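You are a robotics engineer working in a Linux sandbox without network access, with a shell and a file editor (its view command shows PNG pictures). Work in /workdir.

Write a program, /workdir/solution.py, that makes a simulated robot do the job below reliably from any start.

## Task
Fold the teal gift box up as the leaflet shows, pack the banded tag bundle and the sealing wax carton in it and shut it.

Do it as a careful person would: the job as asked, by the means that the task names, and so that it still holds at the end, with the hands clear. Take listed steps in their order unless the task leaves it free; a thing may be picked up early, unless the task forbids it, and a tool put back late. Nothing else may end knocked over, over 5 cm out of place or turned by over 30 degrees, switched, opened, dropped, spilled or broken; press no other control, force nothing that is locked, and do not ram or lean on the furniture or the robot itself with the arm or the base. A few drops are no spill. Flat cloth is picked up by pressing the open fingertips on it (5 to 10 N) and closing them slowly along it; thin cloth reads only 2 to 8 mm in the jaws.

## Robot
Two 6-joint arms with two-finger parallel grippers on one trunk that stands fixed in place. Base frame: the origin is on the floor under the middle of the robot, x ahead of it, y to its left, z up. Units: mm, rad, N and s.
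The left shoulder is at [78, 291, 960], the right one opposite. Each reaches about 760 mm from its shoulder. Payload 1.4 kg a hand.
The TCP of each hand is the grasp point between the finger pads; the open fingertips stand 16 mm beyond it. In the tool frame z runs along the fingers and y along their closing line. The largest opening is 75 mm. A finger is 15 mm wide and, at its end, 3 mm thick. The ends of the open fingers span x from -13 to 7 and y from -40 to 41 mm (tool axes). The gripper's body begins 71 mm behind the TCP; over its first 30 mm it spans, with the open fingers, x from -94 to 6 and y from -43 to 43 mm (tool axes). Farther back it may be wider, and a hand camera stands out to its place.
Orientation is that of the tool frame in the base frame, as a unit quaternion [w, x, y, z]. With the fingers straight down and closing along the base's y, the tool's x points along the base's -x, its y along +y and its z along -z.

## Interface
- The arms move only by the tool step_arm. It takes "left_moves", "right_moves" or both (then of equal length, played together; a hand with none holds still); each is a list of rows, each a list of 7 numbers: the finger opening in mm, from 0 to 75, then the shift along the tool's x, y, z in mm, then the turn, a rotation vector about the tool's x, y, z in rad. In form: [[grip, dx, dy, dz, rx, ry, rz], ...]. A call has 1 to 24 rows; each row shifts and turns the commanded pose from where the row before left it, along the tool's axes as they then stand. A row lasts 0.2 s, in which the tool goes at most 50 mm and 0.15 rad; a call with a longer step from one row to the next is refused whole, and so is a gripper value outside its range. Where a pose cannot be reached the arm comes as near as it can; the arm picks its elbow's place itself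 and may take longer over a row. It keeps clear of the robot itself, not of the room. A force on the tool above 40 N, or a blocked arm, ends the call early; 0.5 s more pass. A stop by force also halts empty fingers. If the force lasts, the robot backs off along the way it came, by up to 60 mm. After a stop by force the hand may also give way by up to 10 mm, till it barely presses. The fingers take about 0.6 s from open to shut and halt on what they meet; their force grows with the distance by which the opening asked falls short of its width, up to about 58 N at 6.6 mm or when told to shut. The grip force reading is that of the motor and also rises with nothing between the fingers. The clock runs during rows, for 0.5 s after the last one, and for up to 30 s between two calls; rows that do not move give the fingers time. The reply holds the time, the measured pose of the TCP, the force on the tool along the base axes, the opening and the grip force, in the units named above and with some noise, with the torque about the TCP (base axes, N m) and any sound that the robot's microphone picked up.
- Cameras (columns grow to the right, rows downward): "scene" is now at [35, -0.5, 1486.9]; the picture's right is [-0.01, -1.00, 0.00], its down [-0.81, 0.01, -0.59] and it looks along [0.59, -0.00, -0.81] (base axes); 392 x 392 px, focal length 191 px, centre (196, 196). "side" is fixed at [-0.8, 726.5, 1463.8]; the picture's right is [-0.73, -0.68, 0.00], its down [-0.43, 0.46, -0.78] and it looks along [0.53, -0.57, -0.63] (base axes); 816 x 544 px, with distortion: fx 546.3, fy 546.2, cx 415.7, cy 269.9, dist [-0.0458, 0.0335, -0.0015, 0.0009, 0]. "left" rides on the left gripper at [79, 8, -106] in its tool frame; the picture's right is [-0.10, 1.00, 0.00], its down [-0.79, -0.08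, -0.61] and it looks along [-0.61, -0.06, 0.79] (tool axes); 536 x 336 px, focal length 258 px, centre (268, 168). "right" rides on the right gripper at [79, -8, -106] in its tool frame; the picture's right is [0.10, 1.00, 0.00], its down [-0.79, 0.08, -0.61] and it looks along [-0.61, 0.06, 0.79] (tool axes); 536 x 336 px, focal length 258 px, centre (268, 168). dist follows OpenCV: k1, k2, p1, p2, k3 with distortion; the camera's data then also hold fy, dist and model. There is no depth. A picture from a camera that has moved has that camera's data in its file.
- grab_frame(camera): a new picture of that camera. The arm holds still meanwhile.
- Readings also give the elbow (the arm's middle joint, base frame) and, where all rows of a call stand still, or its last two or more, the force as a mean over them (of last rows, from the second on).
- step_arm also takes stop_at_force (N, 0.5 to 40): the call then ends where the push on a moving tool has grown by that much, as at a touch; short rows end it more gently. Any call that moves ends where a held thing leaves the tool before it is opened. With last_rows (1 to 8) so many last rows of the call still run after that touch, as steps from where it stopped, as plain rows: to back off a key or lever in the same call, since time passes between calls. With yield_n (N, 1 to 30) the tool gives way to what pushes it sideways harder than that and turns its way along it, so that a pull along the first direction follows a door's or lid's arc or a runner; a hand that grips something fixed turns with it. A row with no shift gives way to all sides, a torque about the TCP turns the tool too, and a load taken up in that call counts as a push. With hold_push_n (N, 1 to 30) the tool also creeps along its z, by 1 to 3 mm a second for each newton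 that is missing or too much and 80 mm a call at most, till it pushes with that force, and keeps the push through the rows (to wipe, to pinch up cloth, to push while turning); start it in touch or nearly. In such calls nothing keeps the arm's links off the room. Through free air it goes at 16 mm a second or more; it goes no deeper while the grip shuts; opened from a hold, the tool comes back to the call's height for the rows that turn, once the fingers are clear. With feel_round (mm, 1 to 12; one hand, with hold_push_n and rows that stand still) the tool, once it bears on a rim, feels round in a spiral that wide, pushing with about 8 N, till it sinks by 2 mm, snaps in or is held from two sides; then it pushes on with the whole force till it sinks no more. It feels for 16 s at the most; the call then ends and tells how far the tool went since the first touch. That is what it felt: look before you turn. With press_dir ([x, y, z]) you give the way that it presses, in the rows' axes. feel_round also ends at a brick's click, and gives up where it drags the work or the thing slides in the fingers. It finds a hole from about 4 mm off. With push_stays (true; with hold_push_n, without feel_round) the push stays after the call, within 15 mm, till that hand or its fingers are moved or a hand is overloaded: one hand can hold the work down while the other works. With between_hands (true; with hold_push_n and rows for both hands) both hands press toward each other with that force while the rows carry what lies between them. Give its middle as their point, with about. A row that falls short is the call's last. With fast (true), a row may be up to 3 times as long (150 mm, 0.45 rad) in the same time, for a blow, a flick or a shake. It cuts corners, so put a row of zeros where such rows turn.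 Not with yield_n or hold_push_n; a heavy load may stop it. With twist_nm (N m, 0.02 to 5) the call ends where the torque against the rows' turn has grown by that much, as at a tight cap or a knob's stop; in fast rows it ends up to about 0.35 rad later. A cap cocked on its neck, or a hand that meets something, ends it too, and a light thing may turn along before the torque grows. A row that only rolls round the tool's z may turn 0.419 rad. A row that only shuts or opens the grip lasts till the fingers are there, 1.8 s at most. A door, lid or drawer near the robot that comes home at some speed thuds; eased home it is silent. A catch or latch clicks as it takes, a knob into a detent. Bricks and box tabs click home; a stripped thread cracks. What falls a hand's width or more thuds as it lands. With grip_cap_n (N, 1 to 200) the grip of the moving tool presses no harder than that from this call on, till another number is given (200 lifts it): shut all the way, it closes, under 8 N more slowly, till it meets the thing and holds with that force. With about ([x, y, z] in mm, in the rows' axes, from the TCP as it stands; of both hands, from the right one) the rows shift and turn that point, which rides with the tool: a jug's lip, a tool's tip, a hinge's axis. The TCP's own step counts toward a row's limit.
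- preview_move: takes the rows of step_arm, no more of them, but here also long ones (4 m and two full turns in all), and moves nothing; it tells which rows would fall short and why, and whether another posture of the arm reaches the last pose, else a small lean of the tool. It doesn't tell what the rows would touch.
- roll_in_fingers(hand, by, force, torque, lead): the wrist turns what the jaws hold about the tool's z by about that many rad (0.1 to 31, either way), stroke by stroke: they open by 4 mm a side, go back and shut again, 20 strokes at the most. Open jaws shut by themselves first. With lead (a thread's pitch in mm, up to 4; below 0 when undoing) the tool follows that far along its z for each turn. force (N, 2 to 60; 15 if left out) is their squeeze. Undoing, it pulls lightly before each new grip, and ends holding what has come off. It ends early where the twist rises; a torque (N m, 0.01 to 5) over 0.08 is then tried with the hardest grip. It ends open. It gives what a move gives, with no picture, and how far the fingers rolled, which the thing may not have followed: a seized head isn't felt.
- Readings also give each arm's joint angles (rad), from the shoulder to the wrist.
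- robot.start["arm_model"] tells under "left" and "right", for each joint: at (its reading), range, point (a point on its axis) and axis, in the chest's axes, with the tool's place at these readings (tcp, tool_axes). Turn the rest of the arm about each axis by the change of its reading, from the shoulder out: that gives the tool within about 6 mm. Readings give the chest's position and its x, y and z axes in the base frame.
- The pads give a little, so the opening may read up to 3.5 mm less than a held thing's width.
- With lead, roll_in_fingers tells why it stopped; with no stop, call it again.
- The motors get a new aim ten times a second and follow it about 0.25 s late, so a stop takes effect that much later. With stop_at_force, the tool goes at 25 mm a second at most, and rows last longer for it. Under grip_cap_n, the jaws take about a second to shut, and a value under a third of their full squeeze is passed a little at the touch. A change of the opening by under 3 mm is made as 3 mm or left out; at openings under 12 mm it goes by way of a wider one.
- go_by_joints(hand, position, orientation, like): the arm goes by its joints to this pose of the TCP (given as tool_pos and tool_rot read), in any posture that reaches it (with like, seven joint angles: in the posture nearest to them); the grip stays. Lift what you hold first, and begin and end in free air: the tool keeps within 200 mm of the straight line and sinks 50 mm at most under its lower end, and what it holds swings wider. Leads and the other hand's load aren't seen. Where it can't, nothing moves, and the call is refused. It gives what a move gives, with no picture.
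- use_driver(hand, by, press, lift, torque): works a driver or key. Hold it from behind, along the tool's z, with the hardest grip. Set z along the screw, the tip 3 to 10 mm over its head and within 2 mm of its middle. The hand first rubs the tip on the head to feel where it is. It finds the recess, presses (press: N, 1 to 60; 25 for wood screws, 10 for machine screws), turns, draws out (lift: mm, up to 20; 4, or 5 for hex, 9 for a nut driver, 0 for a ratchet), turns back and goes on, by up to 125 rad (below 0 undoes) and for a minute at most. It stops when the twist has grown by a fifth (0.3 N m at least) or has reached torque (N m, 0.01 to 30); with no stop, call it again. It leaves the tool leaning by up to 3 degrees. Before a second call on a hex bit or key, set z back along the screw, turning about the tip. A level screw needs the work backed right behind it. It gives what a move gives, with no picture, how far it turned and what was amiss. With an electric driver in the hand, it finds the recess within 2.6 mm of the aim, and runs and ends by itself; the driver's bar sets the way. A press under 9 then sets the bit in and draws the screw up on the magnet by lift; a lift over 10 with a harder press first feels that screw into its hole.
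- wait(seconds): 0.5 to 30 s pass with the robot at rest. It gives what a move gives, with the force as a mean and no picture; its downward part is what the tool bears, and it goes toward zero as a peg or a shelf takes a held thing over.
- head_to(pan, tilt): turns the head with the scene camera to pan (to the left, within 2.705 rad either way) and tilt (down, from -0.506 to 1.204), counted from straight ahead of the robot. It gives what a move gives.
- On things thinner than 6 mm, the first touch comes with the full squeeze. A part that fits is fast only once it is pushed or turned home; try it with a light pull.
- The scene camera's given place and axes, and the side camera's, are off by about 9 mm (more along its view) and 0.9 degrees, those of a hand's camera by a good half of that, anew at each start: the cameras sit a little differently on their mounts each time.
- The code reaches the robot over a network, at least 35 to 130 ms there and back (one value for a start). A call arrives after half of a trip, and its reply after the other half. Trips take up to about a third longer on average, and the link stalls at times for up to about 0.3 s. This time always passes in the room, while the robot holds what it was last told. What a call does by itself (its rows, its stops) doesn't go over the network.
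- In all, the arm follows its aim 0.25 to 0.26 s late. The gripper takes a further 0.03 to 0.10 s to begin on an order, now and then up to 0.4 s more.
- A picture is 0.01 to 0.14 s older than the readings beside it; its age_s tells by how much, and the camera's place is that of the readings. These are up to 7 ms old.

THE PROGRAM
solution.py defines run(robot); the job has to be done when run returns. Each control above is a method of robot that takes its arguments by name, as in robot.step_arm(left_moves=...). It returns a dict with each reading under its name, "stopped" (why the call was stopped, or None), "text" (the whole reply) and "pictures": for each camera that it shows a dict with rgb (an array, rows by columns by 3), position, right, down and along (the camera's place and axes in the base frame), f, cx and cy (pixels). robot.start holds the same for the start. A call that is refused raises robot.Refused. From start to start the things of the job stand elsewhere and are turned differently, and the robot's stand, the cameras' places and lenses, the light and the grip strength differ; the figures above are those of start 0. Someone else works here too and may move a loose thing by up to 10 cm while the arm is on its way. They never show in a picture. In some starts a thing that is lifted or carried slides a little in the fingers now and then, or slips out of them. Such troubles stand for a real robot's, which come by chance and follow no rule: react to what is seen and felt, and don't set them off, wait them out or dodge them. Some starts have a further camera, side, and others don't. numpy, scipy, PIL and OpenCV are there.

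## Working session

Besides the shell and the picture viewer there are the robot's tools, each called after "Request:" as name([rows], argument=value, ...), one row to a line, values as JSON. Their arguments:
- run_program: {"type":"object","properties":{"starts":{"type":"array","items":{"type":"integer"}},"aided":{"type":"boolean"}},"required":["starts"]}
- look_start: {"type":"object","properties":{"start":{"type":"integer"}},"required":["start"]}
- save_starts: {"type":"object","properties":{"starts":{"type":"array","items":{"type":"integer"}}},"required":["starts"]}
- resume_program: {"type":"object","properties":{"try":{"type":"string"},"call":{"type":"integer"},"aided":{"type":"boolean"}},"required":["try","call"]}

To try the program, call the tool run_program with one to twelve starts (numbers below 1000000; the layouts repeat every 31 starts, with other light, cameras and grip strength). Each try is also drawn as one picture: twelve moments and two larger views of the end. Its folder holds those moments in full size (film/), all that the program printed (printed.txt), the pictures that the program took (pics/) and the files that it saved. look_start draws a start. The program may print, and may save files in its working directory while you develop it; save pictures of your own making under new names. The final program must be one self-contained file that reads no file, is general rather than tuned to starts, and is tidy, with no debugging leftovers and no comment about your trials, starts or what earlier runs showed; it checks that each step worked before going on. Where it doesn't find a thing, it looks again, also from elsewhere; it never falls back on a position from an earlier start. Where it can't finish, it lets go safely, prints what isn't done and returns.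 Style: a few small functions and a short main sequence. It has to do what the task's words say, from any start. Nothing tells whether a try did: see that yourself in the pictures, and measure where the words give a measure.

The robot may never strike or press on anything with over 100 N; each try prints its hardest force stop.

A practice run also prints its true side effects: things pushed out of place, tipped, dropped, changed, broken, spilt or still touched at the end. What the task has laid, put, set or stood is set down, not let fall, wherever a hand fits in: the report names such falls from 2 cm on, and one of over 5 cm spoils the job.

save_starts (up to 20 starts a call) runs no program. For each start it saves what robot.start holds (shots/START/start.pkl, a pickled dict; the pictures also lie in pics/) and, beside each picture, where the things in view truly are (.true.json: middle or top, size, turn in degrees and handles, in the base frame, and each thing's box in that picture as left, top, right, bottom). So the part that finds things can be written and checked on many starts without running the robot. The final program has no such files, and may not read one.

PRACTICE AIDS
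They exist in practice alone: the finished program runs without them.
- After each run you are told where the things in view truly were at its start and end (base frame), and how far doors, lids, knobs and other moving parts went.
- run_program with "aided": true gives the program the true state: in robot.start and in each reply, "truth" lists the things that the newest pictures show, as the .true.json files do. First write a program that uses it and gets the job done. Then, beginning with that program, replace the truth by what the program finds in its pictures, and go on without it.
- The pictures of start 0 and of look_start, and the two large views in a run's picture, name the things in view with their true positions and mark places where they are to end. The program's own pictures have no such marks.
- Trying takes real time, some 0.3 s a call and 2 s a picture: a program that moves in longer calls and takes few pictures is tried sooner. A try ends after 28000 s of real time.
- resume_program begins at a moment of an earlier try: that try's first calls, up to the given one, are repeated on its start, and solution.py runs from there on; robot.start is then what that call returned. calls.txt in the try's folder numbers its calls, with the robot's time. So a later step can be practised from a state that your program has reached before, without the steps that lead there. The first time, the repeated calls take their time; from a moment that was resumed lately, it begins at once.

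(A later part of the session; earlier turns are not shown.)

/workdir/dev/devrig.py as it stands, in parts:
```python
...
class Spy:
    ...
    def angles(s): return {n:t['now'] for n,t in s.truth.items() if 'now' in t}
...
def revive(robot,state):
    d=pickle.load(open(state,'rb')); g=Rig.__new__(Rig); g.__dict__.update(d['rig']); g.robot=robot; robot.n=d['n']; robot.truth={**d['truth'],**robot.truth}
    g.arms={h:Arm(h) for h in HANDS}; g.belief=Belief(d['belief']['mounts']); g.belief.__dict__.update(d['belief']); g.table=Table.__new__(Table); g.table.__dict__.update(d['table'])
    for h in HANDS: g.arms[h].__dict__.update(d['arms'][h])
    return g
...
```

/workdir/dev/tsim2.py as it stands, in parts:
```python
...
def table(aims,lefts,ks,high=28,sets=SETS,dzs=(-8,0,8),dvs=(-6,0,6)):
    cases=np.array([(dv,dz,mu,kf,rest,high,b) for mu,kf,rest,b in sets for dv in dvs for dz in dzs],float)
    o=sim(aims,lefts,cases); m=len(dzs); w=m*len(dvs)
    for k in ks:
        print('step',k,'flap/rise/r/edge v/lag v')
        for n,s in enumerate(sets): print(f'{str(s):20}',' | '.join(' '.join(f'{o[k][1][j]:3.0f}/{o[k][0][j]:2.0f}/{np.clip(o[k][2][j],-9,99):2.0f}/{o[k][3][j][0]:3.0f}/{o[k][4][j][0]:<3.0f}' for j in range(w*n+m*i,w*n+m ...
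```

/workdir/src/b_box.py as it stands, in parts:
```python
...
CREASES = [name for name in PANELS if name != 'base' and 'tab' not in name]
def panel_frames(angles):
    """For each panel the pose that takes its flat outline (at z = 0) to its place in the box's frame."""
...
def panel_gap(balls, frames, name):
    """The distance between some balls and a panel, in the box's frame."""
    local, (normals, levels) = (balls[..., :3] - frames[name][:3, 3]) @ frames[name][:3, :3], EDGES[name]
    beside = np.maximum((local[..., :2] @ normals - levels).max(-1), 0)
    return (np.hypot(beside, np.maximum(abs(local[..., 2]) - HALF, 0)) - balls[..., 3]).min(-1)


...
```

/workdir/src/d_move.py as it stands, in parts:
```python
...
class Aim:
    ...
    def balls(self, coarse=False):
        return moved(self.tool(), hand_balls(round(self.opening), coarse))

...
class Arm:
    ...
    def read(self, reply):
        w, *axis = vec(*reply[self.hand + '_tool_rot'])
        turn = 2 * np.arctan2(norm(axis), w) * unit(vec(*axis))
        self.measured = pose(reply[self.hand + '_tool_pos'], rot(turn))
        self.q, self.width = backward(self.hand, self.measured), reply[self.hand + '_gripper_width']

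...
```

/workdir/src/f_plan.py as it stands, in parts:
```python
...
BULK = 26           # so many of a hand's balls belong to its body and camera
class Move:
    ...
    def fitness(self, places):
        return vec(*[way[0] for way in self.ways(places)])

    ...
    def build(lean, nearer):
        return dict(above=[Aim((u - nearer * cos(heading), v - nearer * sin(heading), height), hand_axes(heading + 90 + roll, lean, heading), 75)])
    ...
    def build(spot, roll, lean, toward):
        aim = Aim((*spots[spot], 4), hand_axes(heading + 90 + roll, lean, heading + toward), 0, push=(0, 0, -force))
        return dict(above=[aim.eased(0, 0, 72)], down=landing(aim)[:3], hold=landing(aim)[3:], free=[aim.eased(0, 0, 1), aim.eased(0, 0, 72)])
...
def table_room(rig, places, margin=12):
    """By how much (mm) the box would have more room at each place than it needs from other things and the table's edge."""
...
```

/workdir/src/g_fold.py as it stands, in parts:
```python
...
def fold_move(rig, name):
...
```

```bash
cd /workdir; awk '/== lock_front/{p=1} p{print}' runs/068_start14/log.txt | grep -v "^  >" | cut -c1-150 | head -150
```

```text
== lock_front
== hoist_front
539 1164s SHIFT [462 230 -23] -> [492 70 -5] 
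543 1178s look l 92/99 d[-1 -2 0] E[-11 6 1] W inner:32/42 top:35/26 | 
544 1180s   l above+down e[0 -0 -1] g40/0   
545 1184s   l grip e[2 0 -3] g2/34   near=81
546 1184s   l hold e[2 -0 -2] g2/34   
549 1190s look l 93/105 d[3 0 -1] E[-6 3 1] W inner:32/42 top:35/26 | near=76 box[493 66 -6]
   SURPRISE {'front': np.float64(8.255678596519733), 'top': np.float64(55.43270641532483), 'inner': np.float64(54.918209970636404)}
554 1198s look r 112/134 d[1 -3 -1] E[-6 5 1] W inner:55/42 top:55/26 front:8/-0 | 
556 1205s   l above+down+hold e[-6 -2 -6] g0/42   
557 1205s look r 86/106 d[1 -1 -0] E[-5 5 1] W inner:55/42 top:55/26 front:8/0 | 
559 1208s   r above+down e[4 -2 1] g40/0   
560 1211s   r grip e[2 -1 -3] g2/29   inner=52 top=29
562 1214s   r swing e[-0 2 3] g2/29  h[-2 -3 -0] inner=24 top=21 front=38
565 1218s look r 77/116 d[3 -2 -0] E[-6 7 1] W inner:55/42 top:51/25 front:20/16 | inner=42 top=25 front=16
565 1218s MARK hoist_front 
== raise_front
   SURPRISE {'front': np.float64(14.98460648734667), 'top': np.float64(33.66025642473753), 'inner': np.float64(34.471399121767945)}
570 1228s look r 171/180 d[-1 -0 -0] E[-6 7 1] W inner:34/42 top:34/25 | 
572 1235s   l above+down+hold e[-6 -5 -5] g0/40   
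573 1235s look r 138/150 d[0 0 0] E[-6 6 1] W inner:35/42 top:34/25 | 
575 1241s   r above+near+swing e[5 12 23] g75/0  h[-2 2 -0] nfe=99 front=92 far=80 ffe=97 box[491 75 -3]
577 1244s   r stay e[5 17 30] g75/0  h[-3 2 -0] ffe=100
578 1245s   r out e[3 -2 1] g75/0   nfe=84 inner=37 top=22 front=39 ffe=82
580 1247s look r 127/137 d[-10 -8 0] E[-4 7 1] W inner:30/37 top:29/22 | 
580 1247s MARK raise_front 
581 1255s SHIFT [487 82 -2] -> [457 122 16] 
582 1257s   l above+down e[0 -2 1] g40/0   
583 1260s   l grip e[2 -1 1] g2/34   near=82
584 1261s   l hold e[2 -0 1] g2/34   
587 1265s look l 89/108 d[1 1 -1] E[-8 5 1] W inner:27/37 top:30/22 | near=76 box[464 113 14]
== set_upright
588 1267s   l above+down e[1 -1 1] g40/0   
589 1269s   l grip e[1 -1 2] g2/30   near=90 nfe=86
590 1270s   l hold e[1 -1 2] g2/29   
591 1271s MARK set_upright near=76 nfe=84
== roll_over
596 1279s look r 126/142 d[4 -0 1] E[-9 4 1] W near:81/76 inner:32/37 | 
598 1284s   l above+down e[-1 -4 2] g40/0   
599 1286s   l grip e[-4 -2 -3] g2/36   far=89 ffe=85 box[456 112 13]
600 1287s   l hold e[-7 0 -8] g2/36   
601 1287s look r 89/116 d[3 -2 0] E[-5 6 1] W near:81/76 far:83/89 | 
602 1289s   r above+near e[2 0 1] g75/0   
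603 1292s   r 0 e[-4 5 9] g75/0  h[1 -5 -0] nfe=96 front=90 far=91 ffe=90 box[453 115 11]
605 1294s   r 1 e[-4 13 6] g58/1  h[1 -2 -0] nfe=98 inner=50 top=25
606 1296s   r 2 e[-3 25 13] g48/2  h[0 -3 -0] near=78 nfe=88 inner=66 top=27 front=82
   !607 stopped: stopped in row 6 (right hand): the held thing left the tool; the commanded pose 
608 1299s   r 3 e[-3 36 24] g42/3  h[4 -4 4] near=82 nfe=97 inner=72 top=31 front=89
609 1302s   r 4 e[-1 43 36] g20/26  h[3 0 -0] near=85 nfe=89 inner=110 top=40
611 1304s   r 5 e[-2 39 36] g8/55  h[0 2 -0] near=88 inner=120 top=59 far=90
611 1304s MARK roll_over 
== click_home
612 1306s   r lean e[3 -5 -1] g10/10   box[452 112 13]
613 1310s   r open e[-1 -10 -3] g68/2   top=57 box[448 104 15]
615 1317s   r press+up e[-8 -13 -7] g68/0   inner=109 top=71 box[451 101 17]
   !616 stopped: stopped in row 12 (right hand): the arm was blocked; the commanded pose is now t
616 1320s   r press+up e[-2 -9 -20] g68/0   
617 1322s   r up e[-18 -14 -17] g68/0  h[-4 -3 -0] 
   !618 stopped: stopped in row 12 (right hand): the arm was blocked; the commanded pose is now t
618 1325s   r press+up e[-13 3 -29] g68/0   inner=104 top=58 far=88
619 1327s   r up e[-20 -12 -18] g68/0  h[-4 -4 0] inner=116
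   !620 stopped: stopped in row 13 (right hand): the arm was blocked; the commanded pose is now t
620 1330s   r press+up e[-17 -4 -28] g68/0   inner=110 box[451 98 15]
621 1332s   r up e[-23 -17 -20] g68/0  h[-5 -6 0] inner=118 top=61
626 1341s look s 236/253 d[1 -4 0] E[-8 7 2]  | near=84 nfe=83 inner=71 top=40 front=55 far=84 ffe=83 box[446 107 13]
626 1341s MARK click_home 
627 1348s SHIFT [438 114 15] -> [438 154 15] 
630 1352s look l 97/107 d[-0 1 0] E[-8 7 2] W inner:61/70 top:47/39 | near=79 inner=70 front=52
631 1354s   l above+down e[3 -0 0] g40/0   
632 1357s   l grip e[4 2 -3] g2/33   near=83
633 1358s   l hold e[4 2 -2] g2/33   
636 1362s look l 98/108 d[0 2 -0] E[-9 5 1] W inner:61/69 top:46/39 | near=79 box[448 148 13]
== set_upright
637 1364s   l above+down e[4 2 -0] g40/0   
638 1366s   l grip e[6 2 1] g2/46   near=89 nfe=87 box[453 149 13]
639 1367s   l hold e[6 2 1] g2/33   
640 1368s MARK set_upright near=78 nfe=84
== roll_over
645 1376s look r 90/112 d[-2 1 -1] E[-12 3 1] W inner:61/69 top:46/39 | 
647 1381s   l above+down e[1 -1 2] g40/0   
648 1383s   l grip e[-1 0 -3] g2/44   far=90 ffe=87 box[445 148 13]
649 1384s   l hold e[-5 2 -8] g2/34   
650 1384s look r 61/92 d[7 -1 0] E[-8 4 1] W inner:60/69 top:47/39 far:84/89 ffe:80/87 | 
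651 1388s   r above+near e[-4 -2 -2] g75/0   
652 1390s   r 0 e[-11 7 7] g75/2  h[1 -5 -0] near=80 nfe=115 inner=60 top=32 front=90 far=92 ffe=90 box[440 151 11]
654 1392s   r 1 e[-10 10 2] g57/1  h[1 -2 -0] near=78 nfe=89 front=78
655 1394s   r 2 e[-9 25 8] g49/4  h[1 -2 -0] nfe=86 inner=76 top=23
   !656 stopped: stopped in row 6 (right hand): the held thing left the tool; the commanded pose 
657 1397s   r 3 e[-8 33 -2] g40/1  h[5 -4 4] near=89 nfe=89 inner=88 top=48 front=84
658 1400s   r 4 e[-8 37 8] g15/30  h[-3 -1 -1] inner=113 top=57 front=90 box[438 148 13]
Traceback (most recent call last):
  File "solution.py", line 2322, in run
    try: step(g)
         ~~~~^^^
  File "solution.py", line 2156, in fold_front
    lock_front(rig)
    ~~~~~~~~~~^^^^^
  File "solution.py", line 2246, in <lambda>
    old=owner[name] if isinstance(owner,dict) else getattr(owner,name); new=lambda *a,**k: f(old,*a,**k)
                                                                                           ~^^^^^^^^^^^^
  File "solution.py", line 2314, in _
    log('==',_n,*[x for x in a if isinstance(x,str)]); r=old(g,*a,**k); mark(g,_n); return r
                                                         ~~~^^^^^^^^^^
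  File "solution.py", line 1716, in lock_front
    if roll_over(rig, move) and click_home(rig, move):
       ~~~~~~~~~^^^^^^^^^^^
  File "solution.py", line 2246, in <lambda>
    old=owner[name] if isinstance(owner,dict) else getattr(owner,name); new=lambda *a,**k: f(old,*a,**k)
                                                                                           ~^^^^^^^^^^^^
  File "solution.py", line 2314, in _
    log('==',_n,*[x for x in a if isinstance(x,str)]); r=old(g,*a,**k); mark(g,_n); return r
                                                         ~~~^^^^^^^^^^
  File "solution.py", line 1673, in roll_over
    move.do(leg, brace=.7, grip_cap_n=32 if leg < last else 200)
    ~~~~~~~^^^^^^^^^^^^^^^^^^^^^^^^^^^^^^^^^^^^^^^^^^^^^^^^^^^^^
  File "solution.py", line 2246, in <lambda>
    old=owner[name] if isinstance(owner,dict) else getattr(owner,name); new=lambda *a,**k: f(old,*a,**k)
                                                                                           ~^^^^^^^^^^^^
  File "solution.py", line 2285, in _
    if SNAP and stages[-1] not in('above','free','grip','land','level','last','near','out',0,2,4,'lean','open','up') and m.build.__qualname__[:5] not 
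                                                                                                                                                      
  File "solution.py", line 2260, in snap
    p=g.robot.grab_frame(camera=cam)['pictures'][cam]
      ~~~~~~~~~~~~~~~~~~^^^^^^^^^^^^
  File "solution.py", line 2226, in call
    if s.t>LIMIT: raise TimeoutError
                  ^^^^^^^^^^^^^^^^^^
TimeoutError
```

```bash
cd /workdir; awk '/MARK survey/{p=1} p{print} /== lock_front/{exit}' runs/068_start14/log.txt | grep -E "SHIFT|==|BAD|stopped|TROUBLE|SURPR" | cut -c1-170 | head -110
```

```text
== fold inner
31 40s SHIFT [492 113 6] -> [432 273 6] 
38 55s SHIFT [411 259 -5] -> [432 273 6] 
== fold far
70 118s SHIFT [407 278 -8] -> [437 278 -8] 
== fold near
95 173s SHIFT [431 283 -9] -> [491 283 -27] 
   !128 stopped: stopped in row 10 (left hand): the force on the tool passed its limit at 40 N (t
   !144 stopped: stopped in row 15 (left hand): the force on the tool passed its limit at 44 N (t
146 317s look l 40/83 BAD d[0 0 0] E[-38 9 -3] W near:82/56 | near=56
   !153 stopped: stopped in row 14 (left hand): the force on the tool passed its limit at 43 N (t
155 336s look l 0/33 BAD d[0 0 0] E[-62 13 -6] W near:82/58 | near=58 box[604 263 -14]
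160 342s SHIFT [591 270 -14] -> [471 270 -32] 
169 366s look l 10/60 BAD d[0 0 0] E[1 -40 -17]  | 
170 366s SHIFT [595 267 -14] -> [471 270 -32] 
176 380s look l 34/78 BAD d[0 0 0] E[-14 -36 -17]  | 
177 380s SHIFT [595 267 -14] -> [471 270 -32] 
183 395s look l 33/81 BAD d[0 0 0] E[-14 -38 -17]  | 
184 395s SHIFT [595 267 -14] -> [475 307 -14] 
190 416s SHIFT [601 301 -14] -> [475 307 -14] 
196 430s SHIFT [603 311 -14] -> [475 307 -14] 
   !208 stopped: stopped in row 9 (left hand): the force on the tool passed its limit at 40 N (th
210 453s look l 34/128 BAD d[0 0 0] E[-31 11 -3] W near:82/58 | near=58 box[623 263 -11]
211 453s SHIFT [613 275 -10] -> [493 235 8] 
215 464s look l 0/58 BAD d[0 0 0] E[-10 12 1]  | 
222 478s SHIFT [620 276 -10] -> [493 235 8] 
228 493s look l 4/51 BAD d[0 0 0] E[17 20 19]  | 
229 493s SHIFT [616 275 -11] -> [493 235 8] 
235 509s look l 6/51 BAD d[0 0 0] E[13 20 20]  | 
236 509s SHIFT [611 275 -11] -> [491 235 7] 
242 529s look l 4/55 BAD d[0 0 0] E[16 16 20]  | 
243 529s SHIFT [608 275 -12] -> [491 235 7] 
249 543s SHIFT [602 270 -12] -> [491 235 7] 
259 560s look l 15/136 BAD d[0 0 0] E[-3 10 1]  | 
   !262 stopped: stopped in row 9 (left hand): the force on the tool passed its limit at 40 N (th
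264 568s look l 39/135 BAD d[0 0 0] E[-42 10 -4] W near:82/58 | near=58 box[639 263 -8]
265 568s SHIFT [628 276 -7] -> [508 276 -25] 
269 579s look l 0/52 BAD d[0 0 0] E[-11 13 1]  | 
276 596s look l 6/42 BAD d[0 0 0] E[-12 -32 -17]  | 
277 596s SHIFT [627 268 -8] -> [508 276 -25] 
283 610s look l 2/63 BAD d[0 0 0] E[-15 -28 -17]  | 
284 610s SHIFT [625 228 -7] -> [508 276 -25] 
   !285 stopped: stopped in row 10 (left hand): the force on the tool passed its limit at 40 N (t
290 626s look l 7/38 BAD d[0 0 0] E[-20 -41 -17]  | near=56
291 626s SHIFT [615 216 -7] -> [495 256 11] 
295 636s look l 14/45 BAD d[0 0 0] E[-17 -47 1]  | 
   !298 stopped: stopped in row 8 (left hand): the force on the tool passed its limit at 40 N (th
302 651s look l 6/47 BAD d[0 0 0] E[1 44 19]  | 
303 651s SHIFT [624 274 -7] -> [495 256 11] 
313 671s look l 3/55 BAD d[0 0 0] E[6 44 20]  | 
314 671s SHIFT [627 296 -8] -> [495 256 11] 
320 687s look l 7/48 BAD d[0 0 0] E[3 51 21]  | box[625 262 -9]
325 692s look l 15/132 BAD d[0 0 0] E[-1 34 1]  | 
   !328 stopped: stopped in row 9 (left hand): the arm was blocked (hand on something outside); t
330 701s look l 31/133 BAD d[0 0 0] E[-41 8 -4] W near:82/58 | near=58 box[655 264 -5]
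331 701s SHIFT [644 276 -4] -> [524 236 14] 
335 711s look l 0/42 BAD d[0 0 0] E[-11 12 1]  | leaflet[880 242 883 -95]
342 727s look l 5/39 BAD d[0 0 0] E[-3 26 19] W near:60/50 | 
343 727s SHIFT [644 276 -4] -> [524 236 14] 
349 742s look l 4/40 BAD d[0 0 0] E[1 28 20] W near:58/46 | 
350 742s SHIFT [643 274 -4] -> [524 236 14] 
356 758s look l 4/41 BAD d[0 0 0] E[-4 28 19] W near:56/44 | 
357 758s SHIFT [644 275 -5] -> [524 275 -23] 
363 778s look l 5/36 BAD d[0 0 0] E[-8 -35 -14] W near:55/44 | box[636 263 -8]
364 778s SHIFT [623 224 -7] -> [524 275 -23] 
370 796s look l 6/38 BAD d[0 0 0] E[-24 -39 -15] W near:53/44 | 
371 796s SHIFT [627 267 -8] -> [524 275 -23] 
377 812s look l 7/38 BAD d[0 0 0] E[-20 -30 -14] W near:50/44 | 
386 832s look l 31/74 BAD d[0 0 0] E[-49 3 -7] W near:82/58 | 
391 839s SHIFT [666 278 1] -> [546 358 -17] 
   SURPRISE {'near': np.float64(56.78393044196918)}
== fold far
412 882s SHIFT [542 356 -18] -> [452 196 -18] 
== fold_ears
421 914s SHIFT [451 199 -18] -> [481 39 -36] 
439 971s SHIFT [477 45 -35] -> [447 165 19] 
487 1062s SHIFT [444 164 18] -> [444 204 -18] 
== fold top
   !519 stopped: stopped in row 4 (left hand): the held thing left the tool; the commanded pose i
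== fold_ears
== lock_front
```

```bash
cd /workdir; cat src/g_fold.py
```

```text
# ---------------------------------------------------------------- creasing panels with one hand

# The crease's middle, the heading outward, the panel's length, the angle to fold to, the angle that should stay, and the least that will do.
FOLDS = {'far': ((94, 0), 0, 51.2, 150, 78, 70), 'near': ((-94, 0), 180, 51.2, 150, 78, 70), 'inner': ((0, -144.3), -90, 47.7, 92, 33, 19),
         'top': ((0, -137.6), -90, 54.4, 168, 80, 54), 'flap': ((0, 300.6), 90, 42.4, 110, 55, 47),
         'far wing': ((89.6, 235), 0, 42.9, 168, 87, 79), 'near wing': ((-89.6, 235), 180, 42.9, 168, 87, 79)}
DIP = -3.3          # the tilt at which both open fingertips should meet the table
PAIR = ('top', 'inner')


def bent(rig, name):
    """How far a panel stands up; the two creases at the top of the front wall count as one."""
    angles = rig.belief.angles()
    return sum(angles[one] for one in (PAIR if name in PAIR else [name]))


def expect_all(rig, angles, spread):
    for name, angle in angles.items():
        rig.belief.expect(name, angle, spread)


def expect_bent(rig, name, angle, spread):
    if name not in PAIR:
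        return rig.belief.expect(name, angle, spread)
    share = .5 if name == 'top' else .1
    expect_all(rig, {'top': angle * share}, 1 + .3 * share * angle)
    expect_all(rig, {'inner': angle * (1 - share)}, 6 + .35 * angle)
    rig.belief.learn(lambda x: x[Belief.ANGLE + CREASES.index('top'):][:2].sum(), angle, spread)
    rig.belief.loosen(('near', 'far', 'near front ear', 'far front ear'), 2)


def lift_aims(at, angle, length, goal, tilt, dip, most):
    """One finger pins the card inside the crease, the other clamps the panel's edge, and the hand tips about the first."""
    edge = length * cos(angle) + HALF * sin(angle)
    inset = min(67 - edge, most) if angle < 12 else min(69 - edge, 30)
    wide, grip = min(75, inset + edge + 9), inset * cos(tilt) + length * max(cos(goal - tilt), 0) + HALF

    def pinned(tilt, force, grip=grip, pace=40, width=inset + edge):
        return at(-inset, 2, tilt, width, -1, (0, -force), pace, grip)
    down = pinned(dip, 25, None, width=wide)
    return dict(above=[at(9 - inset, 70, 0, wide, -1)], land=[at(9 - inset, 28, dip, wide, -1), *landing(down)], level=still(down, 2),
                grip=still(pinned(dip + 1.2 * (angle > 12), 25), 6),
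                fold=[pinned(dip + 3, 25), pinned(tilt, 25, pace=22), *still(pinned(tilt, 25), 3)],
                free=[pinned(tilt, 22, 75), pinned(tilt - 5, 12, 75), at(-inset, 7, tilt - 10, 75, -1), at(-inset - 4, 70, 5, 75, -1)])


def overfold_aims(at, angle, length, goal):
    """One finger pins the card far inside the crease; the other draws the standing panel over, its tip on an arc."""
    inset = min(max(52, length + 3), 68 - length * cos(angle) - HALF * sin(angle))
    arc = [(inset + .58 * inset * cos(a) + HALF * sin(a), .58 * inset * sin(a) - HALF * cos(a) - HALF) for a in np.linspace(58, goal, 9)]
    arc = [(np.degrees(np.arctan2(z, x)), min(np.hypot(x, z), 75)) for x, z in arc]
    way = [tuple(np.array((3, 75)) * (1 - t) + np.array(arc[0]) * t) for t in (.33, .67)] + arc

    def pinned(tilt, width, force, pace=40):
        return at(-inset, 2, tilt, width, -1, (0, -force), pace, width - 1.5 * (force > 20 and width < 72))
    return dict(above=[at(-inset, 70, 3, 75, -1)], land=landing(pinned(3, 75, 20)),
                fold=[pinned(*step, 21 + i, 15) for i, step in enumerate(way[:7])],
                more=[pinned(*step, 27, 25) for step in way[7:]] + still(pinned(*way[-1], 27), 13),
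                free=[pinned(*way[7], 18), pinned(*way[4], 10), pinned(15, 75, 4), at(-inset, 10, 10, 75, -1), at(-inset, 70, 5, 75, -1)])


def scrape_aims(at, angle, length, tilt):
    """One finger pins the front wall. The other stands the inner wall up, then scrapes up from its foot, and so drags the strip
    between the two walls along: of two creases so close together, the first to give would take all of a plain fold."""
    edge = length * cos(angle) + HALF * sin(angle)
    inset, rocking = min(68 - edge, 30), np.clip(52 - angle, 0, 15)

    def pinned(tilt, width, force=25, pace=40, grip=inset * cos(tilt) + HALF):
        return at(-inset, 2, tilt, width, -1, (0, -force), pace, grip)
    down, foot = pinned(3, min(75, inset + max(edge, 8) + 9), grip=None), inset + 9
    closing = zip((0, .3, .6, .9, 1, 1, .7, .35, 0, 0, 0, 0), np.linspace(inset + max(edge, 9), foot, 12))
    end = pinned(tilt, .8 * inset)
    return dict(above=[down.eased(0, 0, 68)], land=landing(down),
                grip=[pinned(3 + rocking * share, width, grip=foot - 3) for share, width in closing],
                fold=[pinned(6, foot), end.but(pace=22), *still(end, 4)],
                free=[pinned(tilt, 50, 22, grip=75), pinned(tilt - 5, 75, 12, grip=75), at(-inset, 7, tilt - 10, 75, -1), at(-inset - 4, 70, 5, 75, -1)])


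def fold_move(rig, name):
    origin, heading, length, goal = FOLDS[name][:4]
    lifting = bent(rig, name) < 38 or name in PAIR

    def build(along, pitch, flip, less, dip=DIP):
        at, angle = across(origin, heading, along, pitch, flip), bent(rig, name)
        if name == 'top':
            return scrape_aims(at, angle, length, 44 - less)
        if lifting:
            return lift_aims(at, angle, length, goal, 44 - less, dip, 4.5 if name == 'inner' else 30)
        return overfold_aims(at, angle, length, goal)
    slides = (0, -15, 15) if 'wing' in name else (0, -25, 25) if name in PAIR else (0, -35, 35)
    touches = [other for other in PANELS if name in lineage(other)] + lineage(name)[1:2 + (name == 'inner')]
    return Move(rig, LEFT, build, touches, along=(slides, .0004), pitch=(range(-20, 21, 10), .003) if bent(rig, name) < 12 else PITCHES,
                flip=FLIPS, less=((0, 8, 15) if lifting else (0,), .002))


def level(move, dip):
    """Tips the hand till the outer finger rests on the table too."""
    for _ in range(4):
        if dip != DIP:
            move.aims = move.build(**move.option, dip=dip)
            move.do('level')
        if move.rig.outer_share(move.hand, move.aims['level'][0]) > .1:
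            return
        dip -= 1.2


def lift(move, before, misses):
    """Clamps a panel that is still low and tips it up; tells whether the stroke was completed."""
    if before < 28:
        level(move, DIP - misses % 3)
    squeeze = ((15, 17, 12, 19) if before < 28 else (26, 15, 20, 12))[misses % 4]
    move.do('grip', grip_cap_n=min(squeeze - 2, 20))
    return move.do('fold', 'free', grip_cap_n=squeeze)


def scrape(move):
    """Scrapes only once the jaws have closed up to the foot of the wall."""
    for _ in range(3):
        move.do('grip', grip_cap_n=20)
        if move.rig.arms[move.hand].width < move.aims['grip'][-1].opening + 6:
            break
        move.aims['grip'] = move.aims['grip'][4:]
    return move.do('fold', 'free', grip_cap_n=28)


def fold(rig, name, wishes=list):
    """Folds a panel again and again till it stays far enough up. A side wall's last fold has to start from nearly there."""
    origin, _, _, goal, enough, least = FOLDS[name]
    misses, start = 0, bent(rig, name)
    for cycle in range(14):
        before = bent(rig, name)
        if before > np.interp(misses, (0, 4), (enough, least)) and (start > least or name not in SIDES.values()):
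            return
        move = fold_move(rig, name)
        make_room(rig, [move], wishes, .02 if cycle else .05)
        move.begin()
        done = move.do('above', 'land', grip_cap_n=200)
        if done and 'grip' in move.aims:
            done = scrape(move) if name == 'top' else lift(move, before, misses)
            expect_bent(rig, name, min(1.2 * before + 18, SET * goal), 15)
        elif done:
            done = move.do('fold', 'more', 'free', grip_cap_n=45)
            expect_bent(rig, name, max(before, SET * goal), 12)
        if not done:
            rig.go({move.hand: [aim.eased() for aim in move.aims['free'][-2:]]}, grip_cap_n=200)
        sight(rig, move.hand, 7, 2.5)
        if name not in PAIR and rig.belief.doubt(name) > 3.4:
            rig.belief.loosen([name], 12)
            view_move(rig, move.hand, *origin, 115, 0).begin()
        misses, start = misses + (bent(rig, name) < before + 4), before * done
    if bent(rig, name) < least:
        raise Trouble(f'the {name} crease does not stay folded')


# ---------------------------------------------------------------- the ears

EARS = {'front': (RIGHT, -1, 148, 76), 'back': (LEFT, 1, 160, 84)}      # the hand, the sign of v, the angle to fold to, the angle that has to stay


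def ear_aims(frames, name, rest, steps, axes):
    """The edge of one open finger swings the ear in; then the jaws squeeze it toward the side wall."""
    side, t = PANELS[name][0], EARS[name.split()[1]][1]
    s, push, squeeze = 1 if side == 'far' else -1, [], []
    outer = np.sign(axes[0, 1]) * s
    point, balls = (0, -outer * 31, TIP), hand_balls(62)[BULK:]
    finger = (balls[balls[:, 1] * outer < 0, :3] - point) @ axes.T
    finger = finger[finger[:, 2] < 22]
    for angle in steps:
        along, inward = t * frames[angle][name][:3, 1], frames[angle][name][:3, 2]
        lead = finger[(finger @ (inward - .3 * along)).argmax()]
        aim, back = touching(frames[angle], name, (118 * s, t * (83.3 + 45 - lead @ along)), axes, 62, point)
        if not push:
            push.append(aim.shifted(*12 * back))
        if angle <= max(110, rest):
            push.append(aim.but(push=-back * 1.3 * np.clip(1.5 * (angle - rest), 0, .65 * angle + 8) / 45, pace=15))
            continue
        for _ in range(2):
            other = aim.balls()[BULK:][outer * hand_balls(round(aim.opening))[BULK:, 1] > 0]
            width = np.clip(aim.opening - panel_gap(other, frames[angle], side), 4, 62)
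            aim = aim.but(opening=width, point=(0, -outer * width / 2, TIP), pace=15)
        squeeze.append(aim)
    return dict(above=[push[0].shifted(0, 0, 52)], down=push[:1], push=push[1:], squeeze=squeeze + still(squeeze[-1], 10),
                free=[aim.eased() for aim in (*squeeze[::-1], *push[:0:-1][:2])] + [push[-2].eased(0, 0, 55)])


def ear_move(rig, name):
    (hand, t, last, _), s = EARS[name.split()[1]], 1 if 'far' in name else -1

    @lru_cache(None)
    def swung(angles):
        rest = dict(angles)[name]
        steps = [rest] + [a for a in (25, 50, 70, 90, 110, 122, 135, 148) if rest + 5 < a < last - 4] + [last]
        return {a: panel_frames({**dict(angles), name: a}) for a in steps}, rest, steps

    def build(flip, yaw, lean, pitch):
        frames, rest, steps = swung(tuple(rig.belief.angles().items()))
        return ear_aims(frames, name, rest, steps, hand_axes(180 - 180 * flip + yaw, lean, yaw, pitch))
    holder = press_move(rig, OTHER[hand], [(0, -45 * t), (-40 * s, -45 * t), (-40 * s, 0)], 13)
    return Move(rig, hand, build, (name, PANELS[name][0]), holder=holder, flip=((0, 1), .02 * (t < 0)), yaw=((0, -22, 22), .001),
                lean=((0, -10, 12), .002), pitch=((0, -15, 15, -30, 30), .0015))


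def fold_ears(rig, names, wishes=list):
    for name in names:
        (_, _, last, enough), side, tried = EARS[name.split()[1]], PANELS[name][0], []
        for attempt in range(4):
            if rig.belief.angles()[name] > enough - 2 * attempt:
                break
            move = ear_move(rig, name)
            move.costs[tried] += .03
            make_room(rig, [move], wishes, .02 - .03 * attempt)
            move.begin()
            tried.append(move.number)
            move.do('above', 'down', 'push', 'squeeze', grip_cap_n=14)
            reached = move.lag('squeeze') < 10
            move.let_go()
            rig.belief.expect(name, SET * last if reached else rig.belief.angles()[name], 14 if reached else 25)
            rig.belief.expect(side, rig.belief.angles()[side], 3)
            move.holder.let_go()
            sight(rig, move.hand)
        if rig.belief.angles()[name] < enough - 10:
            raise Trouble(f'the {name} does not stay folded in')
```

```bash
cd /workdir; awk '/== fold near/{p=1} p{print} /^184 /{exit}' runs/068_start14/log.txt | cut -c1-190 | head -100; cd runs/068_start14; ls d1[0-6]*.jpg fit1[0-6]*.jpg | tr '\n' ' '
```

```text
== fold near
  > pinch_move l si1 al0 pi20 fl0 ti0 s0.08 c0.04 pair0.00
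95 173s SHIFT [431 283 -9] -> [491 283 -27] 
99 186s look l 68/82 d[-1 3 0] E[-12 5 1]  | 
100 188s   l above+down e[0 0 1] g40/0   
101 190s   l grip e[-0 0 -1] g2/33   far=86
102 191s   l hold e[0 0 -1] g2/34   
105 196s look l 78/95 d[-0 1 0] E[-11 6 1]  | far=82 box[504 276 -28]
  > fold_move l al0 pi0 fl0 le15 s0.01 c0.12 pair0.01
108 201s look l 116/119 d[2 -2 1] E[-12 8 1]  | 
109 204s   l above+land e[-7 -0 -6] g75/0 o0.06  
110 205s   l level e[-8 0 -6] g74/0 o1.02  
111 207s   l grip e[-9 -1 -6] g62/11   
112 212s   l fold+free e[-1 1 -1] g75/0   near=14
113 212s look l 81/84 d[1 -0 -0] E[-12 9 1]  | 
  > fold_move l al0 pi0 fl0 le15 s0.02 c0.12 pair0.02
114 223s   l above+land e[-6 2 -5] g75/1 o0.28  
115 225s   l grip e[-6 1 -6] g67/12   
116 229s   l fold+free e[-0 -0 -1] g75/0   near=22
117 229s look l 74/77 d[-2 -0 0] E[-12 8 0]  | 
  > fold_move l al0 pi0 fl0 le15 s0.02 c0.12 pair0.02
118 240s   l above+land e[-6 1 -6] g75/0 o0.10  
119 242s   l grip e[-5 -0 -6] g66/11   
120 246s   l fold+free e[-0 1 -0] g74/0   near=29 box[508 276 -27]
121 246s look l 73/76 d[-1 0 0] E[-14 8 0]  | 
  > fold_move l al0 pi0 fl0 le15 s0.02 c0.12 pair0.02
122 258s   l above+land e[-6 1 -6] g74/0 o0.68  
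123 260s   l grip e[-8 0 -7] g59/10   near=31
124 264s   l fold+free e[-1 1 -1] g75/0   box[513 274 -27]
125 264s look l 69/71 d[-6 -1 0] E[-12 9 1]  | 
  > fold_move l al0 pi0 fl0 le15 s0.02 c0.12 pair0.02
126 276s   l above+land e[-6 0 -5] g74/0 o0.27  
127 277s   l grip e[-7 -2 -7] g63/9   
   !128 stopped: stopped in row 10 (left hand): the force on the tool passed its limit at 40 N (t
128 280s   l fold+free e[-6 -5 -73] g48/0   near=33 box[525 270 -26]
130 282s look l 65/67 d[-18 2 0] E[-13 9 1]  | box[531 268 -25]
  > fold_move l al35 pi0 fl0 le15 s0.00 c0.14 pair0.00
134 293s look l 70/73 d[-0 1 1] E[-13 8 1]  | 
135 296s   l above+land e[-6 1 -5] g74/0 o0.89  
136 298s   l grip e[-7 -0 -6] g60/10   
137 302s   l fold+free e[-1 0 -2] g74/0   near=44
138 302s look l 58/61 d[1 -1 -0] E[-13 8 1]  | 
  > fold_move l al0 pi0 fl1 le0 s0.03 c0.09 pair0.03
142 308s look l 87/90 d[-1 2 0] E[-13 7 1]  | 
143 312s   l above+land e[-4 -5 -4] g74/0   
   !144 stopped: stopped in row 15 (left hand): the force on the tool passed its limit at 44 N (t
144 315s   l fold+more+free e[15 3 -79] g23/3   near=93 box[553 269 -21]
146 317s look l 40/83 BAD d[0 0 0] E[-38 9 -3] W near:82/56 | near=56
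147 317s look l 68/70 d[-23 -0 -0] E[-13 9 2]  | 
  > fold_move l al0 pi-20 fl1 le0 s-0.03 c0.13 pair-0.03
151 328s look l 36/37 d[-1 -0 0] E[-13 9 1]  | 
152 331s   l above+land e[-6 -3 -6] g75/0   
   UNREACHABLE left -0.02 [0.30 1.32 0.75 1.56 1.99 -1.63]
   !153 stopped: stopped in row 14 (left hand): the force on the tool passed its limit at 43 N (t
153 334s   l fold+more+free e[16 6 -75] g32/2   near=77 box[591 266 -17]
155 336s look l 0/33 BAD d[0 0 0] E[-62 13 -6] W near:82/58 | near=58 box[604 263 -14]
156 336s look l 28/29 d[-25 10 -0] E[-37 7 1] W near:85/58 | 
  > view_move l le0 ne0 s0.13 c0.00 pair0.13
160 342s look l 146/161 d[-24 -5 -1] E[-13 7 0]  | 
  > pinch_move l si1 al0 pi0 fl1 ti0 s-0.84 c0.00 pair0.00
160 342s SHIFT [591 270 -14] -> [471 270 -32] 
   UNREACHABLE left -0.13 [0.04 1.37 0.25 1.54 1.60 1.36]
163 351s look l 49/52 d[-7 -1 -1] E[-8 7 0] W far:75/81 | 
   UNREACHABLE left -0.12 [0.05 1.38 0.25 1.58 1.61 1.36]
164 354s   l above+down e[-134 -32 -16] g40/0   
   UNREACHABLE left -0.12 [0.05 1.45 0.25 1.50 1.61 1.36]
165 357s   l grip e[-144 -33 -23] g0/30   
   UNREACHABLE left -0.12 [0.05 1.45 0.25 1.50 1.61 1.36]
166 359s   l hold e[-141 -32 -19] g0/30   
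   UNREACHABLE left -0.12 [0.13 1.42 0.25 1.52 1.64 1.13]
   UNREACHABLE left -0.12 [0.18 1.38 0.25 1.57 1.64 1.18]
169 366s look l 10/60 BAD d[0 0 0] E[1 -40 -17]  | 
170 366s look l 89/94 d[3 -28 -0] E[-8 4 1]  | 
170 366s SHIFT [595 267 -14] -> [471 270 -32] 
   UNREACHABLE left -0.12 [0.15 1.38 0.25 1.56 1.63 1.20]
171 370s   l above+down e[-129 -30 -16] g40/0   
   UNREACHABLE left -0.12 [0.05 1.44 0.25 1.46 1.60 1.36]
172 372s   l grip e[-127 -28 -14] g0/31   
   UNREACHABLE left -0.12 [0.05 1.44 0.25 1.46 1.60 1.36]
173 373s   l hold e[-126 -29 -14] g0/31   
   UNREACHABLE left -0.12 [0.12 1.42 0.25 1.48 1.62 1.12]
   UNREACHABLE left -0.12 [0.17 1.37 0.25 1.53 1.62 1.17]
176 380s look l 34/78 BAD d[0 0 0] E[-14 -36 -17]  | 
177 380s look l 93/98 d[-12 -34 -0] E[-8 4 1]  | 
177 380s SHIFT [595 267 -14] -> [471 270 -32] 
   UNREACHABLE left -0.12 [0.05 1.37 0.25 1.54 1.60 1.36]
178 384s   l above+down e[-129 -29 -13] g40/0   
   UNREACHABLE left -0.12 [0.05 1.44 0.25 1.46 1.60 1.36]
179 387s   l grip e[-129 -30 -14] g0/29   
   UNREACHABLE left -0.12 [0.05 1.44 0.25 1.46 1.60 1.36]
180 388s   l hold e[-132 -30 -21] g0/29   
   UNREACHABLE left -0.12 [0.12 1.42 0.25 1.48 1.62 1.12]
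   UNREACHABLE left -0.12 [0.17 1.37 0.25 1.53 1.62 1.17]
183 395s look l 33/81 BAD d[0 0 0] E[-14 -38 -17]  | 
184 395s look l 94/102 d[-12 -36 -0] E[-8 4 1]  | 
fit105.jpg fit108.jpg fit113.jpg fit117.jpg fit121.jpg fit125.jpg fit130.jpg fit134.jpg fit138.jpg fit142.jpg fit146.jpg fit147.jpg fit151.jpg fit155.jpg fit156.jpg fit160.jpg fit163.jpg fit169.jpg ls: cannot access 'd1[0-6]*.jpg': No such file or directory
```

```bash
cd /workdir; grep -E "SHIFT|== fold" runs/065_start14/log.txt | head -12; ls runs/068_start14/state*.pkl | tr '\n' ' '; cat > /tmp/g6.py <<'EOF'
import os,sys; os.environ['OMP_NUM_THREADS']='1'; os.chdir('/tmp')
import glob
exec(''.join(open(f).read() for f in sorted(glob.glob('/workdir/src/[a-y]_*.py')))+open('/workdir/dev/devrig.py').read())
class R: truth={}
g=revive(R(),sys.argv[1]); print(g.belief.place, {k:round(v) for k,v in g.belief.angles().items() if abs(v)>5}, g.table.edge)
X=range(400,561,30); Y=range(-40,401,40); A=(-45,-27,-9,9,27,45)
P=np.array([(x,y,a) for a in A for x in X for y in Y],float)
def show(name,s):
    s=s.reshape(len(A),len(X),len(Y)); print(name,'  y=',list(Y))
    for k0 in (0,3):
        print('yaw',A[k0:k0+3])
        for i,x in enumerate(X): print(x,' |'.join(''.join(f'{v:4.0f}' for v in s[k,i]) for k in range(k0,k0+3)))
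show('room',np.clip(table_room(g,P),-99,99))
m=fold_move(g,'near'); show('near',np.clip(100*m.fitness(P),-99,99))
print([(o,round(c,2)) for o,c in zip(m.options,m.costs) if o['along']==0 and o['pitch']==0])
cv2.imwrite('/workdir/v/free.png',cv2.resize(np.clip(g.table.free*2,0,255).astype(np.uint8)[::-1,::-1],None,fx=3,fy=3))
EOF
python3 /tmp/g6.py /workdir/runs/068_start14/state9[0-9].pkl
```

```text
== fold inner
31 40s SHIFT [492 113 6] -> [432 273 6] 
38 54s SHIFT [411 258 -6] -> [432 273 6] 
== fold far
70 116s SHIFT [406 278 -8] -> [436 278 -8] 
== fold near
95 169s SHIFT [431 283 -8] -> [491 283 -26] 
== fold far
145 312s SHIFT [502 279 -26] -> [442 159 -8] 
== fold_ears
== fold top
== fold_ears
runs/068_start14/state31.pkl runs/068_start14/state412.pkl runs/068_start14/state510.pkl runs/068_start14/state539.pkl runs/068_start14/state56.pkl runs/068_start14/state565.pkl runs/068_start14/state580.pkl runs/068_start14/state591.pkl runs/068_start14/state611.pkl runs/068_start14/state626.pkl runs/068_start14/state640.pkl runs/068_start14/state95.pkl [431.11057612 282.7373364   -8.68455554] {'inner': 33, 'far': 81} (np.int64(342), np.float64(-0.07999999999999999))
room   y= [-40, 0, 40, 80, 120, 160, 200, 240, 280, 320, 360, 400]
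yaw (-45, -27, -9)
400  -66 -63 -59 -56 -53 -50 -47 -43 -40 -37 -34 -31 | -64 -61 -58 -55 -51 -48 -45 -42 -39 -35 -32 -29 | -50 -47 -44 -41 -38 -34 -31 -28 -25 -22 -18 -15
430  -36 -33 -29 -26 -23 -20 -17 -13 -10  -7  -4  -1 | -34 -31 -28 -25 -21 -18 -15 -12  -9  -5  -2   1 | -20 -17 -14 -11  -8  -4  -1   2   5   8  12  15
460  -21  -4   1   4   2   5   9   9  20  23  26  29 | -20  -1   2   5   9  12  15  18  21  25  28  31 | -13 -13   1  15  22  26  29  32  35  38  42  45
490  -47 -27 -20 -19 -26 -25 -22 -22  -6  16  43  59 | -31 -21   4  14  26  23  35  48  51  55  58  61 | -44 -40 -27 -15   2  41  59  62  65  68  72  75
520  -67 -42 -36 -35 -36 -36 -37 -38 -19  -4  22  49 | -61 -40 -26 -18  -2  -5   8  24  40  49  61  81 | -70 -55 -55 -39   6  31  55  65  75  78  85  93
550  -67 -62 -50 -58 -53 -56 -38 -36 -35 -20   2  21 | -75 -65 -53 -32 -33 -32 -22  -3  10  21  34  55 | -85 -59 -79 -39  -7   5  36  36  45  50  55  65
yaw (9, 27, 45)
400  -39 -36 -33 -29 -26 -23 -20 -17 -13 -10  -7  -4 | -72 -69 -66 -63 -60 -56 -53 -50 -47 -44 -40 -37 | -99 -99 -99 -99 -99 -99 -99 -99 -99 -99 -99 -96
430  -20  -6  -3   1   4   7  10  13  17  20  23  26 | -42 -39 -36 -33 -30 -26 -23 -20 -17 -14 -10  -7 | -99 -98 -95 -92 -89 -85 -82 -79 -76 -73 -69 -66
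460  -49 -35 -25   8  33  37  40  43  47  50  53  56 | -53 -34 -22  -8   0   4   7  10  13  16  20  23 | -71 -68 -65 -62 -59 -55 -52 -49 -46 -43 -39 -36
490  -61 -64 -32  -5   3  31  66  73  77  80  83  86 | -56 -60 -47 -27  10  34  37  40  43  46  50  53 | -80 -59 -35 -32 -29 -25 -22 -19 -16 -13  -9  -6
520  -69 -72 -48 -37 -19  17  56  65  72  80  72  67 | -80 -87 -65 -33  -1  26  42  56  56  45  40  43 | -87 -71 -57 -28  -8   5   8  11  14  17  21  24
550  -75 -79 -75 -54 -25  16  32  35  46  50  43  39 | -89 -88 -73 -42 -16  10  14  26  27  16  11  16 | -92 -85 -67 -47 -24   4  13  18  10   5  17  13
near   y= [-40, 0, 40, 80, 120, 160, 200, 240, 280, 320, 360, 400]
yaw (-45, -27, -9)
400  -34 -26 -17 -12 -20 -28 -36 -32 -24 -16  -8  -6 | -29 -20 -12  -8  -8  -9 -14 -15  -7  -6  -7  -8 | -78 -70 -59 -51 -43 -35 -27 -19 -11  -7  -6  -6
430  -22  -9  -8  -6  -3  -2  -0   1   2   3   3   3 |  -9  -7  -9 -17 -13  -8  -8  -9 -13 -21 -29 -24 | -12  -8  -6  -5  -5  -5  -6  -6  -7  -9 -13 -21
460  -84  -7  -1  -1   0   0   3   2   2   2   4   4 | -32 -31 -23 -15  -9  -7  -5  -3  -2  -0   1   0 | -37 -26 -28 -32 -40 -45 -37 -41 -45 -37 -29 -21
490  -99 -27  -5   0  -1   1   1   1   2   2   2   3 | -99 -54 -31  -6  -1   0   1   1   1   1   1   1 | -39 -28 -20 -12  -9  -7  -6  -4  -2  -1   0   0
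520  -99 -99 -12  -3  -1  -1   0   1   1   1   1   1 | -99 -99 -99 -48  -7  -1   0   1   1   1   1  -0 | -13  -7  -6  -4  -2  -1   1   1   1   1   1   0
550  -99 -99 -98  -6  -4  -4  -3  -2  -1  -0  -0  -2 | -99 -99 -99 -99 -47  -8  -2  -1  -3  -1  -2  -2 | -99 -99 -68 -35 -16 -14 -15 -11  -6  -2  -2  -2
yaw (9, 27, 45)
400  -98 -90 -80 -71 -63 -55 -47 -39 -31 -23 -15 -10 | -60 -50 -39 -29 -21 -14  -7  -7  -7  -9  -6  -6 | -18 -21 -25 -29 -21 -13  -8  -8 -14 -22 -30 -24
430  -28 -18 -10  -7  -5  -5  -6  -7  -9 -10 -18 -26 | -16  -9  -6  -6  -7  -7  -7  -7  -9 -10 -17 -24 | -30 -29 -21 -13  -9 -10 -17 -10  -7  -5  -3  -3
460  -18 -22 -30 -38 -40 -38 -38 -46 -47 -47 -50 -45 | -17 -20 -28 -36 -44 -39 -31 -23 -15  -9  -7  -5 | -44 -11  -7  -4  -2   1   1   1   1   1   1   2
490  -59 -59 -50 -39 -31 -20 -12  -7  -6  -4  -4  -2 | -44 -15 -12  -8  -6  -3  -0  -1  -1  -0   3   1 |  -8  -6  -2  -0   1   2   2   2   2   2   1   1
520  -37 -13  -9  -6  -2  -2   0   1   1   1   1   1 | -14  -6  -6  -4  -1  -1  -1   1   1   1   1   1 |  -6  -5  -3  -1  -1   1   1   1   1   1   1  -1
550  -98 -98 -15  -7  -6  -3  -1  -1  -1  -5 -11 -15 | -63  -8  -7  -6  -4  -3  -2  -2  -2  -3   0  -2 | -11  -6  -5  -4  -3  -3  -1  -0  -0  -1  -2  -3
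[({'along': 0, 'pitch': 0, 'flip': 0, 'less': 0}, np.float64(0.1)), ({'along': 0, 'pitch': 0, 'flip': 0, 'less': 8}, np.float64(0.11)), ({'along': 0, 'pitch': 0, 'flip': 0, 'less': 15}, np.float64(0.12)), ({'along': 0, 'pitch': 0, 'flip': 1, 'less': 0}, np.float64(0.1)), ({'along': 0, 'pitch': 0, 'flip': 1, 'less': 8}, np.float64(0.11)), ({'along': 0, 'pitch': 0, 'flip': 1, 'less': 15}, np.float64(0.12))]
```

```bash
cd /workdir; for s in 2 4 5 7 9 10 12 15 16 17 6 14; do echo -n "$s: "; awk '/== fold (near|far)$/{printf "| %s ", $3; p=1; n=0} /== fold_ears/{exit} p&&/SHIFT/{printf "S%s%s%s ", $8,$9,$10} p&&/> fold_move/{printf "%s/%s ", $8,$9} p&&/stopped/{printf "STOP "}' runs/068_start$s/log.txt; echo; done | cut -c1-420
cat > /tmp/g7.py <<'EOF'
exec(open('/tmp/g6.py').read().split("X=range")[0])
m=fold_move(g,'near'); o=dict(along=0,pitch=0,flip=0,less=0); st=m.build(**o); frames=panel_frames(g.belief.angles())
for k,a in st.items():
    b=a[-1].balls(True); print(k,round((b[:BULK,2]-b[:BULK,3]).min(),1),{n:round(float(panel_gap(b[:BULK],frames,n))) for n in CREASES if panel_gap(b[:BULK],frames,n)<15},{n:round(float(panel_gap(b[BULK:],frames,n)),1) for n in ('base',*CREASES) if panel_gap(b[BULK:],frames,n)<10})
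EOF
python3 /tmp/g7.py /workdir/runs/068_start14/state95.pkl
```

```text
2: | far s0.03/c0.10 s0.04/c0.10 s0.05/c0.09 s0.05/c0.09 | near S[42012837] s0.04/c0.10 s0.04/c0.10 s0.04/c0.10 s0.05/c0.09 | far S[421131-17] 
4: | far s0.04/c0.10 s0.04/c0.10 s0.04/c0.10 s0.05/c0.09 s0.05/c0.09 s0.05/c0.09 | near S[42117625] s0.02/c0.11 s0.03/c0.11 s0.03/c0.11 s0.05/c0.09 s0.05/c0.09 | far S[419177-11] 
5: | near s0.04/c0.10 s0.04/c0.10 s0.05/c0.09 s0.04/c0.10 | far S[41021037] s0.04/c0.10 s0.04/c0.10 s0.04/c0.10 s0.05/c0.09 s0.04/c0.09 | near S[3931620] 
7: | far s0.04/c0.10 s0.04/c0.10 s0.04/c0.10 S[38530332] s0.04/c0.10 s0.05/c0.09 s0.05/c0.09 | near S[41021832] s0.04/c0.10 s0.04/c0.10 s0.04/c0.10 s0.05/c0.09 s0.05/c0.09 | far S[413100-4] 
9: | near s0.04/c0.10 s0.04/c0.10 s0.05/c0.09 S[37312523] s0.05/c0.09 s0.05/c0.09 | far s0.04/c0.10 s0.04/c0.10 s0.04/c0.10 s0.05/c0.09 s0.05/c0.09 | near S[4131232] 
10: | far s0.04/c0.10 s0.04/c0.10 s0.04/c0.10 s0.05/c0.09 s0.05/c0.09 | near S[42619528] s0.04/c0.10 s0.04/c0.10 s0.03/c0.11 s0.05/c0.09 s0.05/c0.09 | far S[426159-9] 
12: | far s0.03/c0.10 s0.04/c0.10 s0.04/c0.10 s0.04/c0.10 s0.03/c0.09 | near S[43718844] s0.04/c0.10 s0.04/c0.10 s0.05/c0.09 s0.05/c0.09 s0.05/c0.09 | far S[435189-11] 
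15: | near S[479160-6] s0.01/c0.12 s0.02/c0.12 s0.02/c0.12 s0.02/c0.12 s0.01/c0.12 STOP s0.00/c0.14 S[443323-5] S[443323-5] s0.05/c0.09 s0.05/c0.09 | far S[3851680] s0.04/c0.10 s0.04/c0.10 S[3931350] s0.04/c0.10 s0.04/c0.09 S[395138-1] s0.04/c0.09 s0.05/c0.09 | near S[418134-1] 
16: | far s0.04/c0.10 s0.04/c0.10 s0.04/c0.10 s0.04/c0.09 s0.05/c0.09 | near S[405286-40] s0.04/c0.10 s0.04/c0.10 s0.05/c0.09 s0.05/c0.09 STOP s0.05/c0.09 | far S[419232-37] 
17: | near S[437305-16] S[437305-16] s0.01/c0.13 s0.01/c0.13 s0.03/c0.11 s0.05/c0.09 s0.05/c0.09 | far s0.03/c0.10 s0.04/c0.10 s0.04/c0.10 s0.05/c0.09 s0.05/c0.09 | near S[406195-5] 
6: | far s0.04/c0.10 s0.04/c0.10 STOP s0.03/c0.11 S[405264-10] s0.04/c0.10 s0.05/c0.09 | near S[38818026] s0.04/c0.10 s0.04/c0.10 s0.05/c0.09 s0.04/c0.10 s0.05/c0.09 | far S[420182-9] 
14: | far s0.03/c0.10 s0.04/c0.10 S[437278-8] s0.03/c0.10 s0.04/c0.10 s0.05/c0.09 | near S[491283-27] s0.01/c0.12 s0.02/c0.12 s0.02/c0.12 s0.02/c0.12 s0.02/c0.12 STOP s0.00/c0.14 s0.03/c0.09 STOP s-0.03/c0.13 STOP S[471270-32] S[471270-32] S[471270-32] S[475307-14] S[475307-14] S[475307-14] s-1.33/c0.16 STOP S[4932358] S[4932358] S[4932358] S[4912357] S[4912357] S[4912357] s-1.59/c0.16 STOP S[508276-25] S[508276-25] 
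[431.11057612 282.7373364   -8.68455554] {'inner': 33, 'far': 81} (np.int64(342), np.float64(-0.07999999999999999))
above 155.0 {} {}
land 83.1 {} {'base': -0.7, 'near': 7.5}
level 83.4 {} {'base': -0.4, 'near': 7.5}
grip 83.6 {} {'base': -0.4, 'near': -0.5}
fold 61.3 {} {'base': -2.0}
free 155.4 {} {}
```

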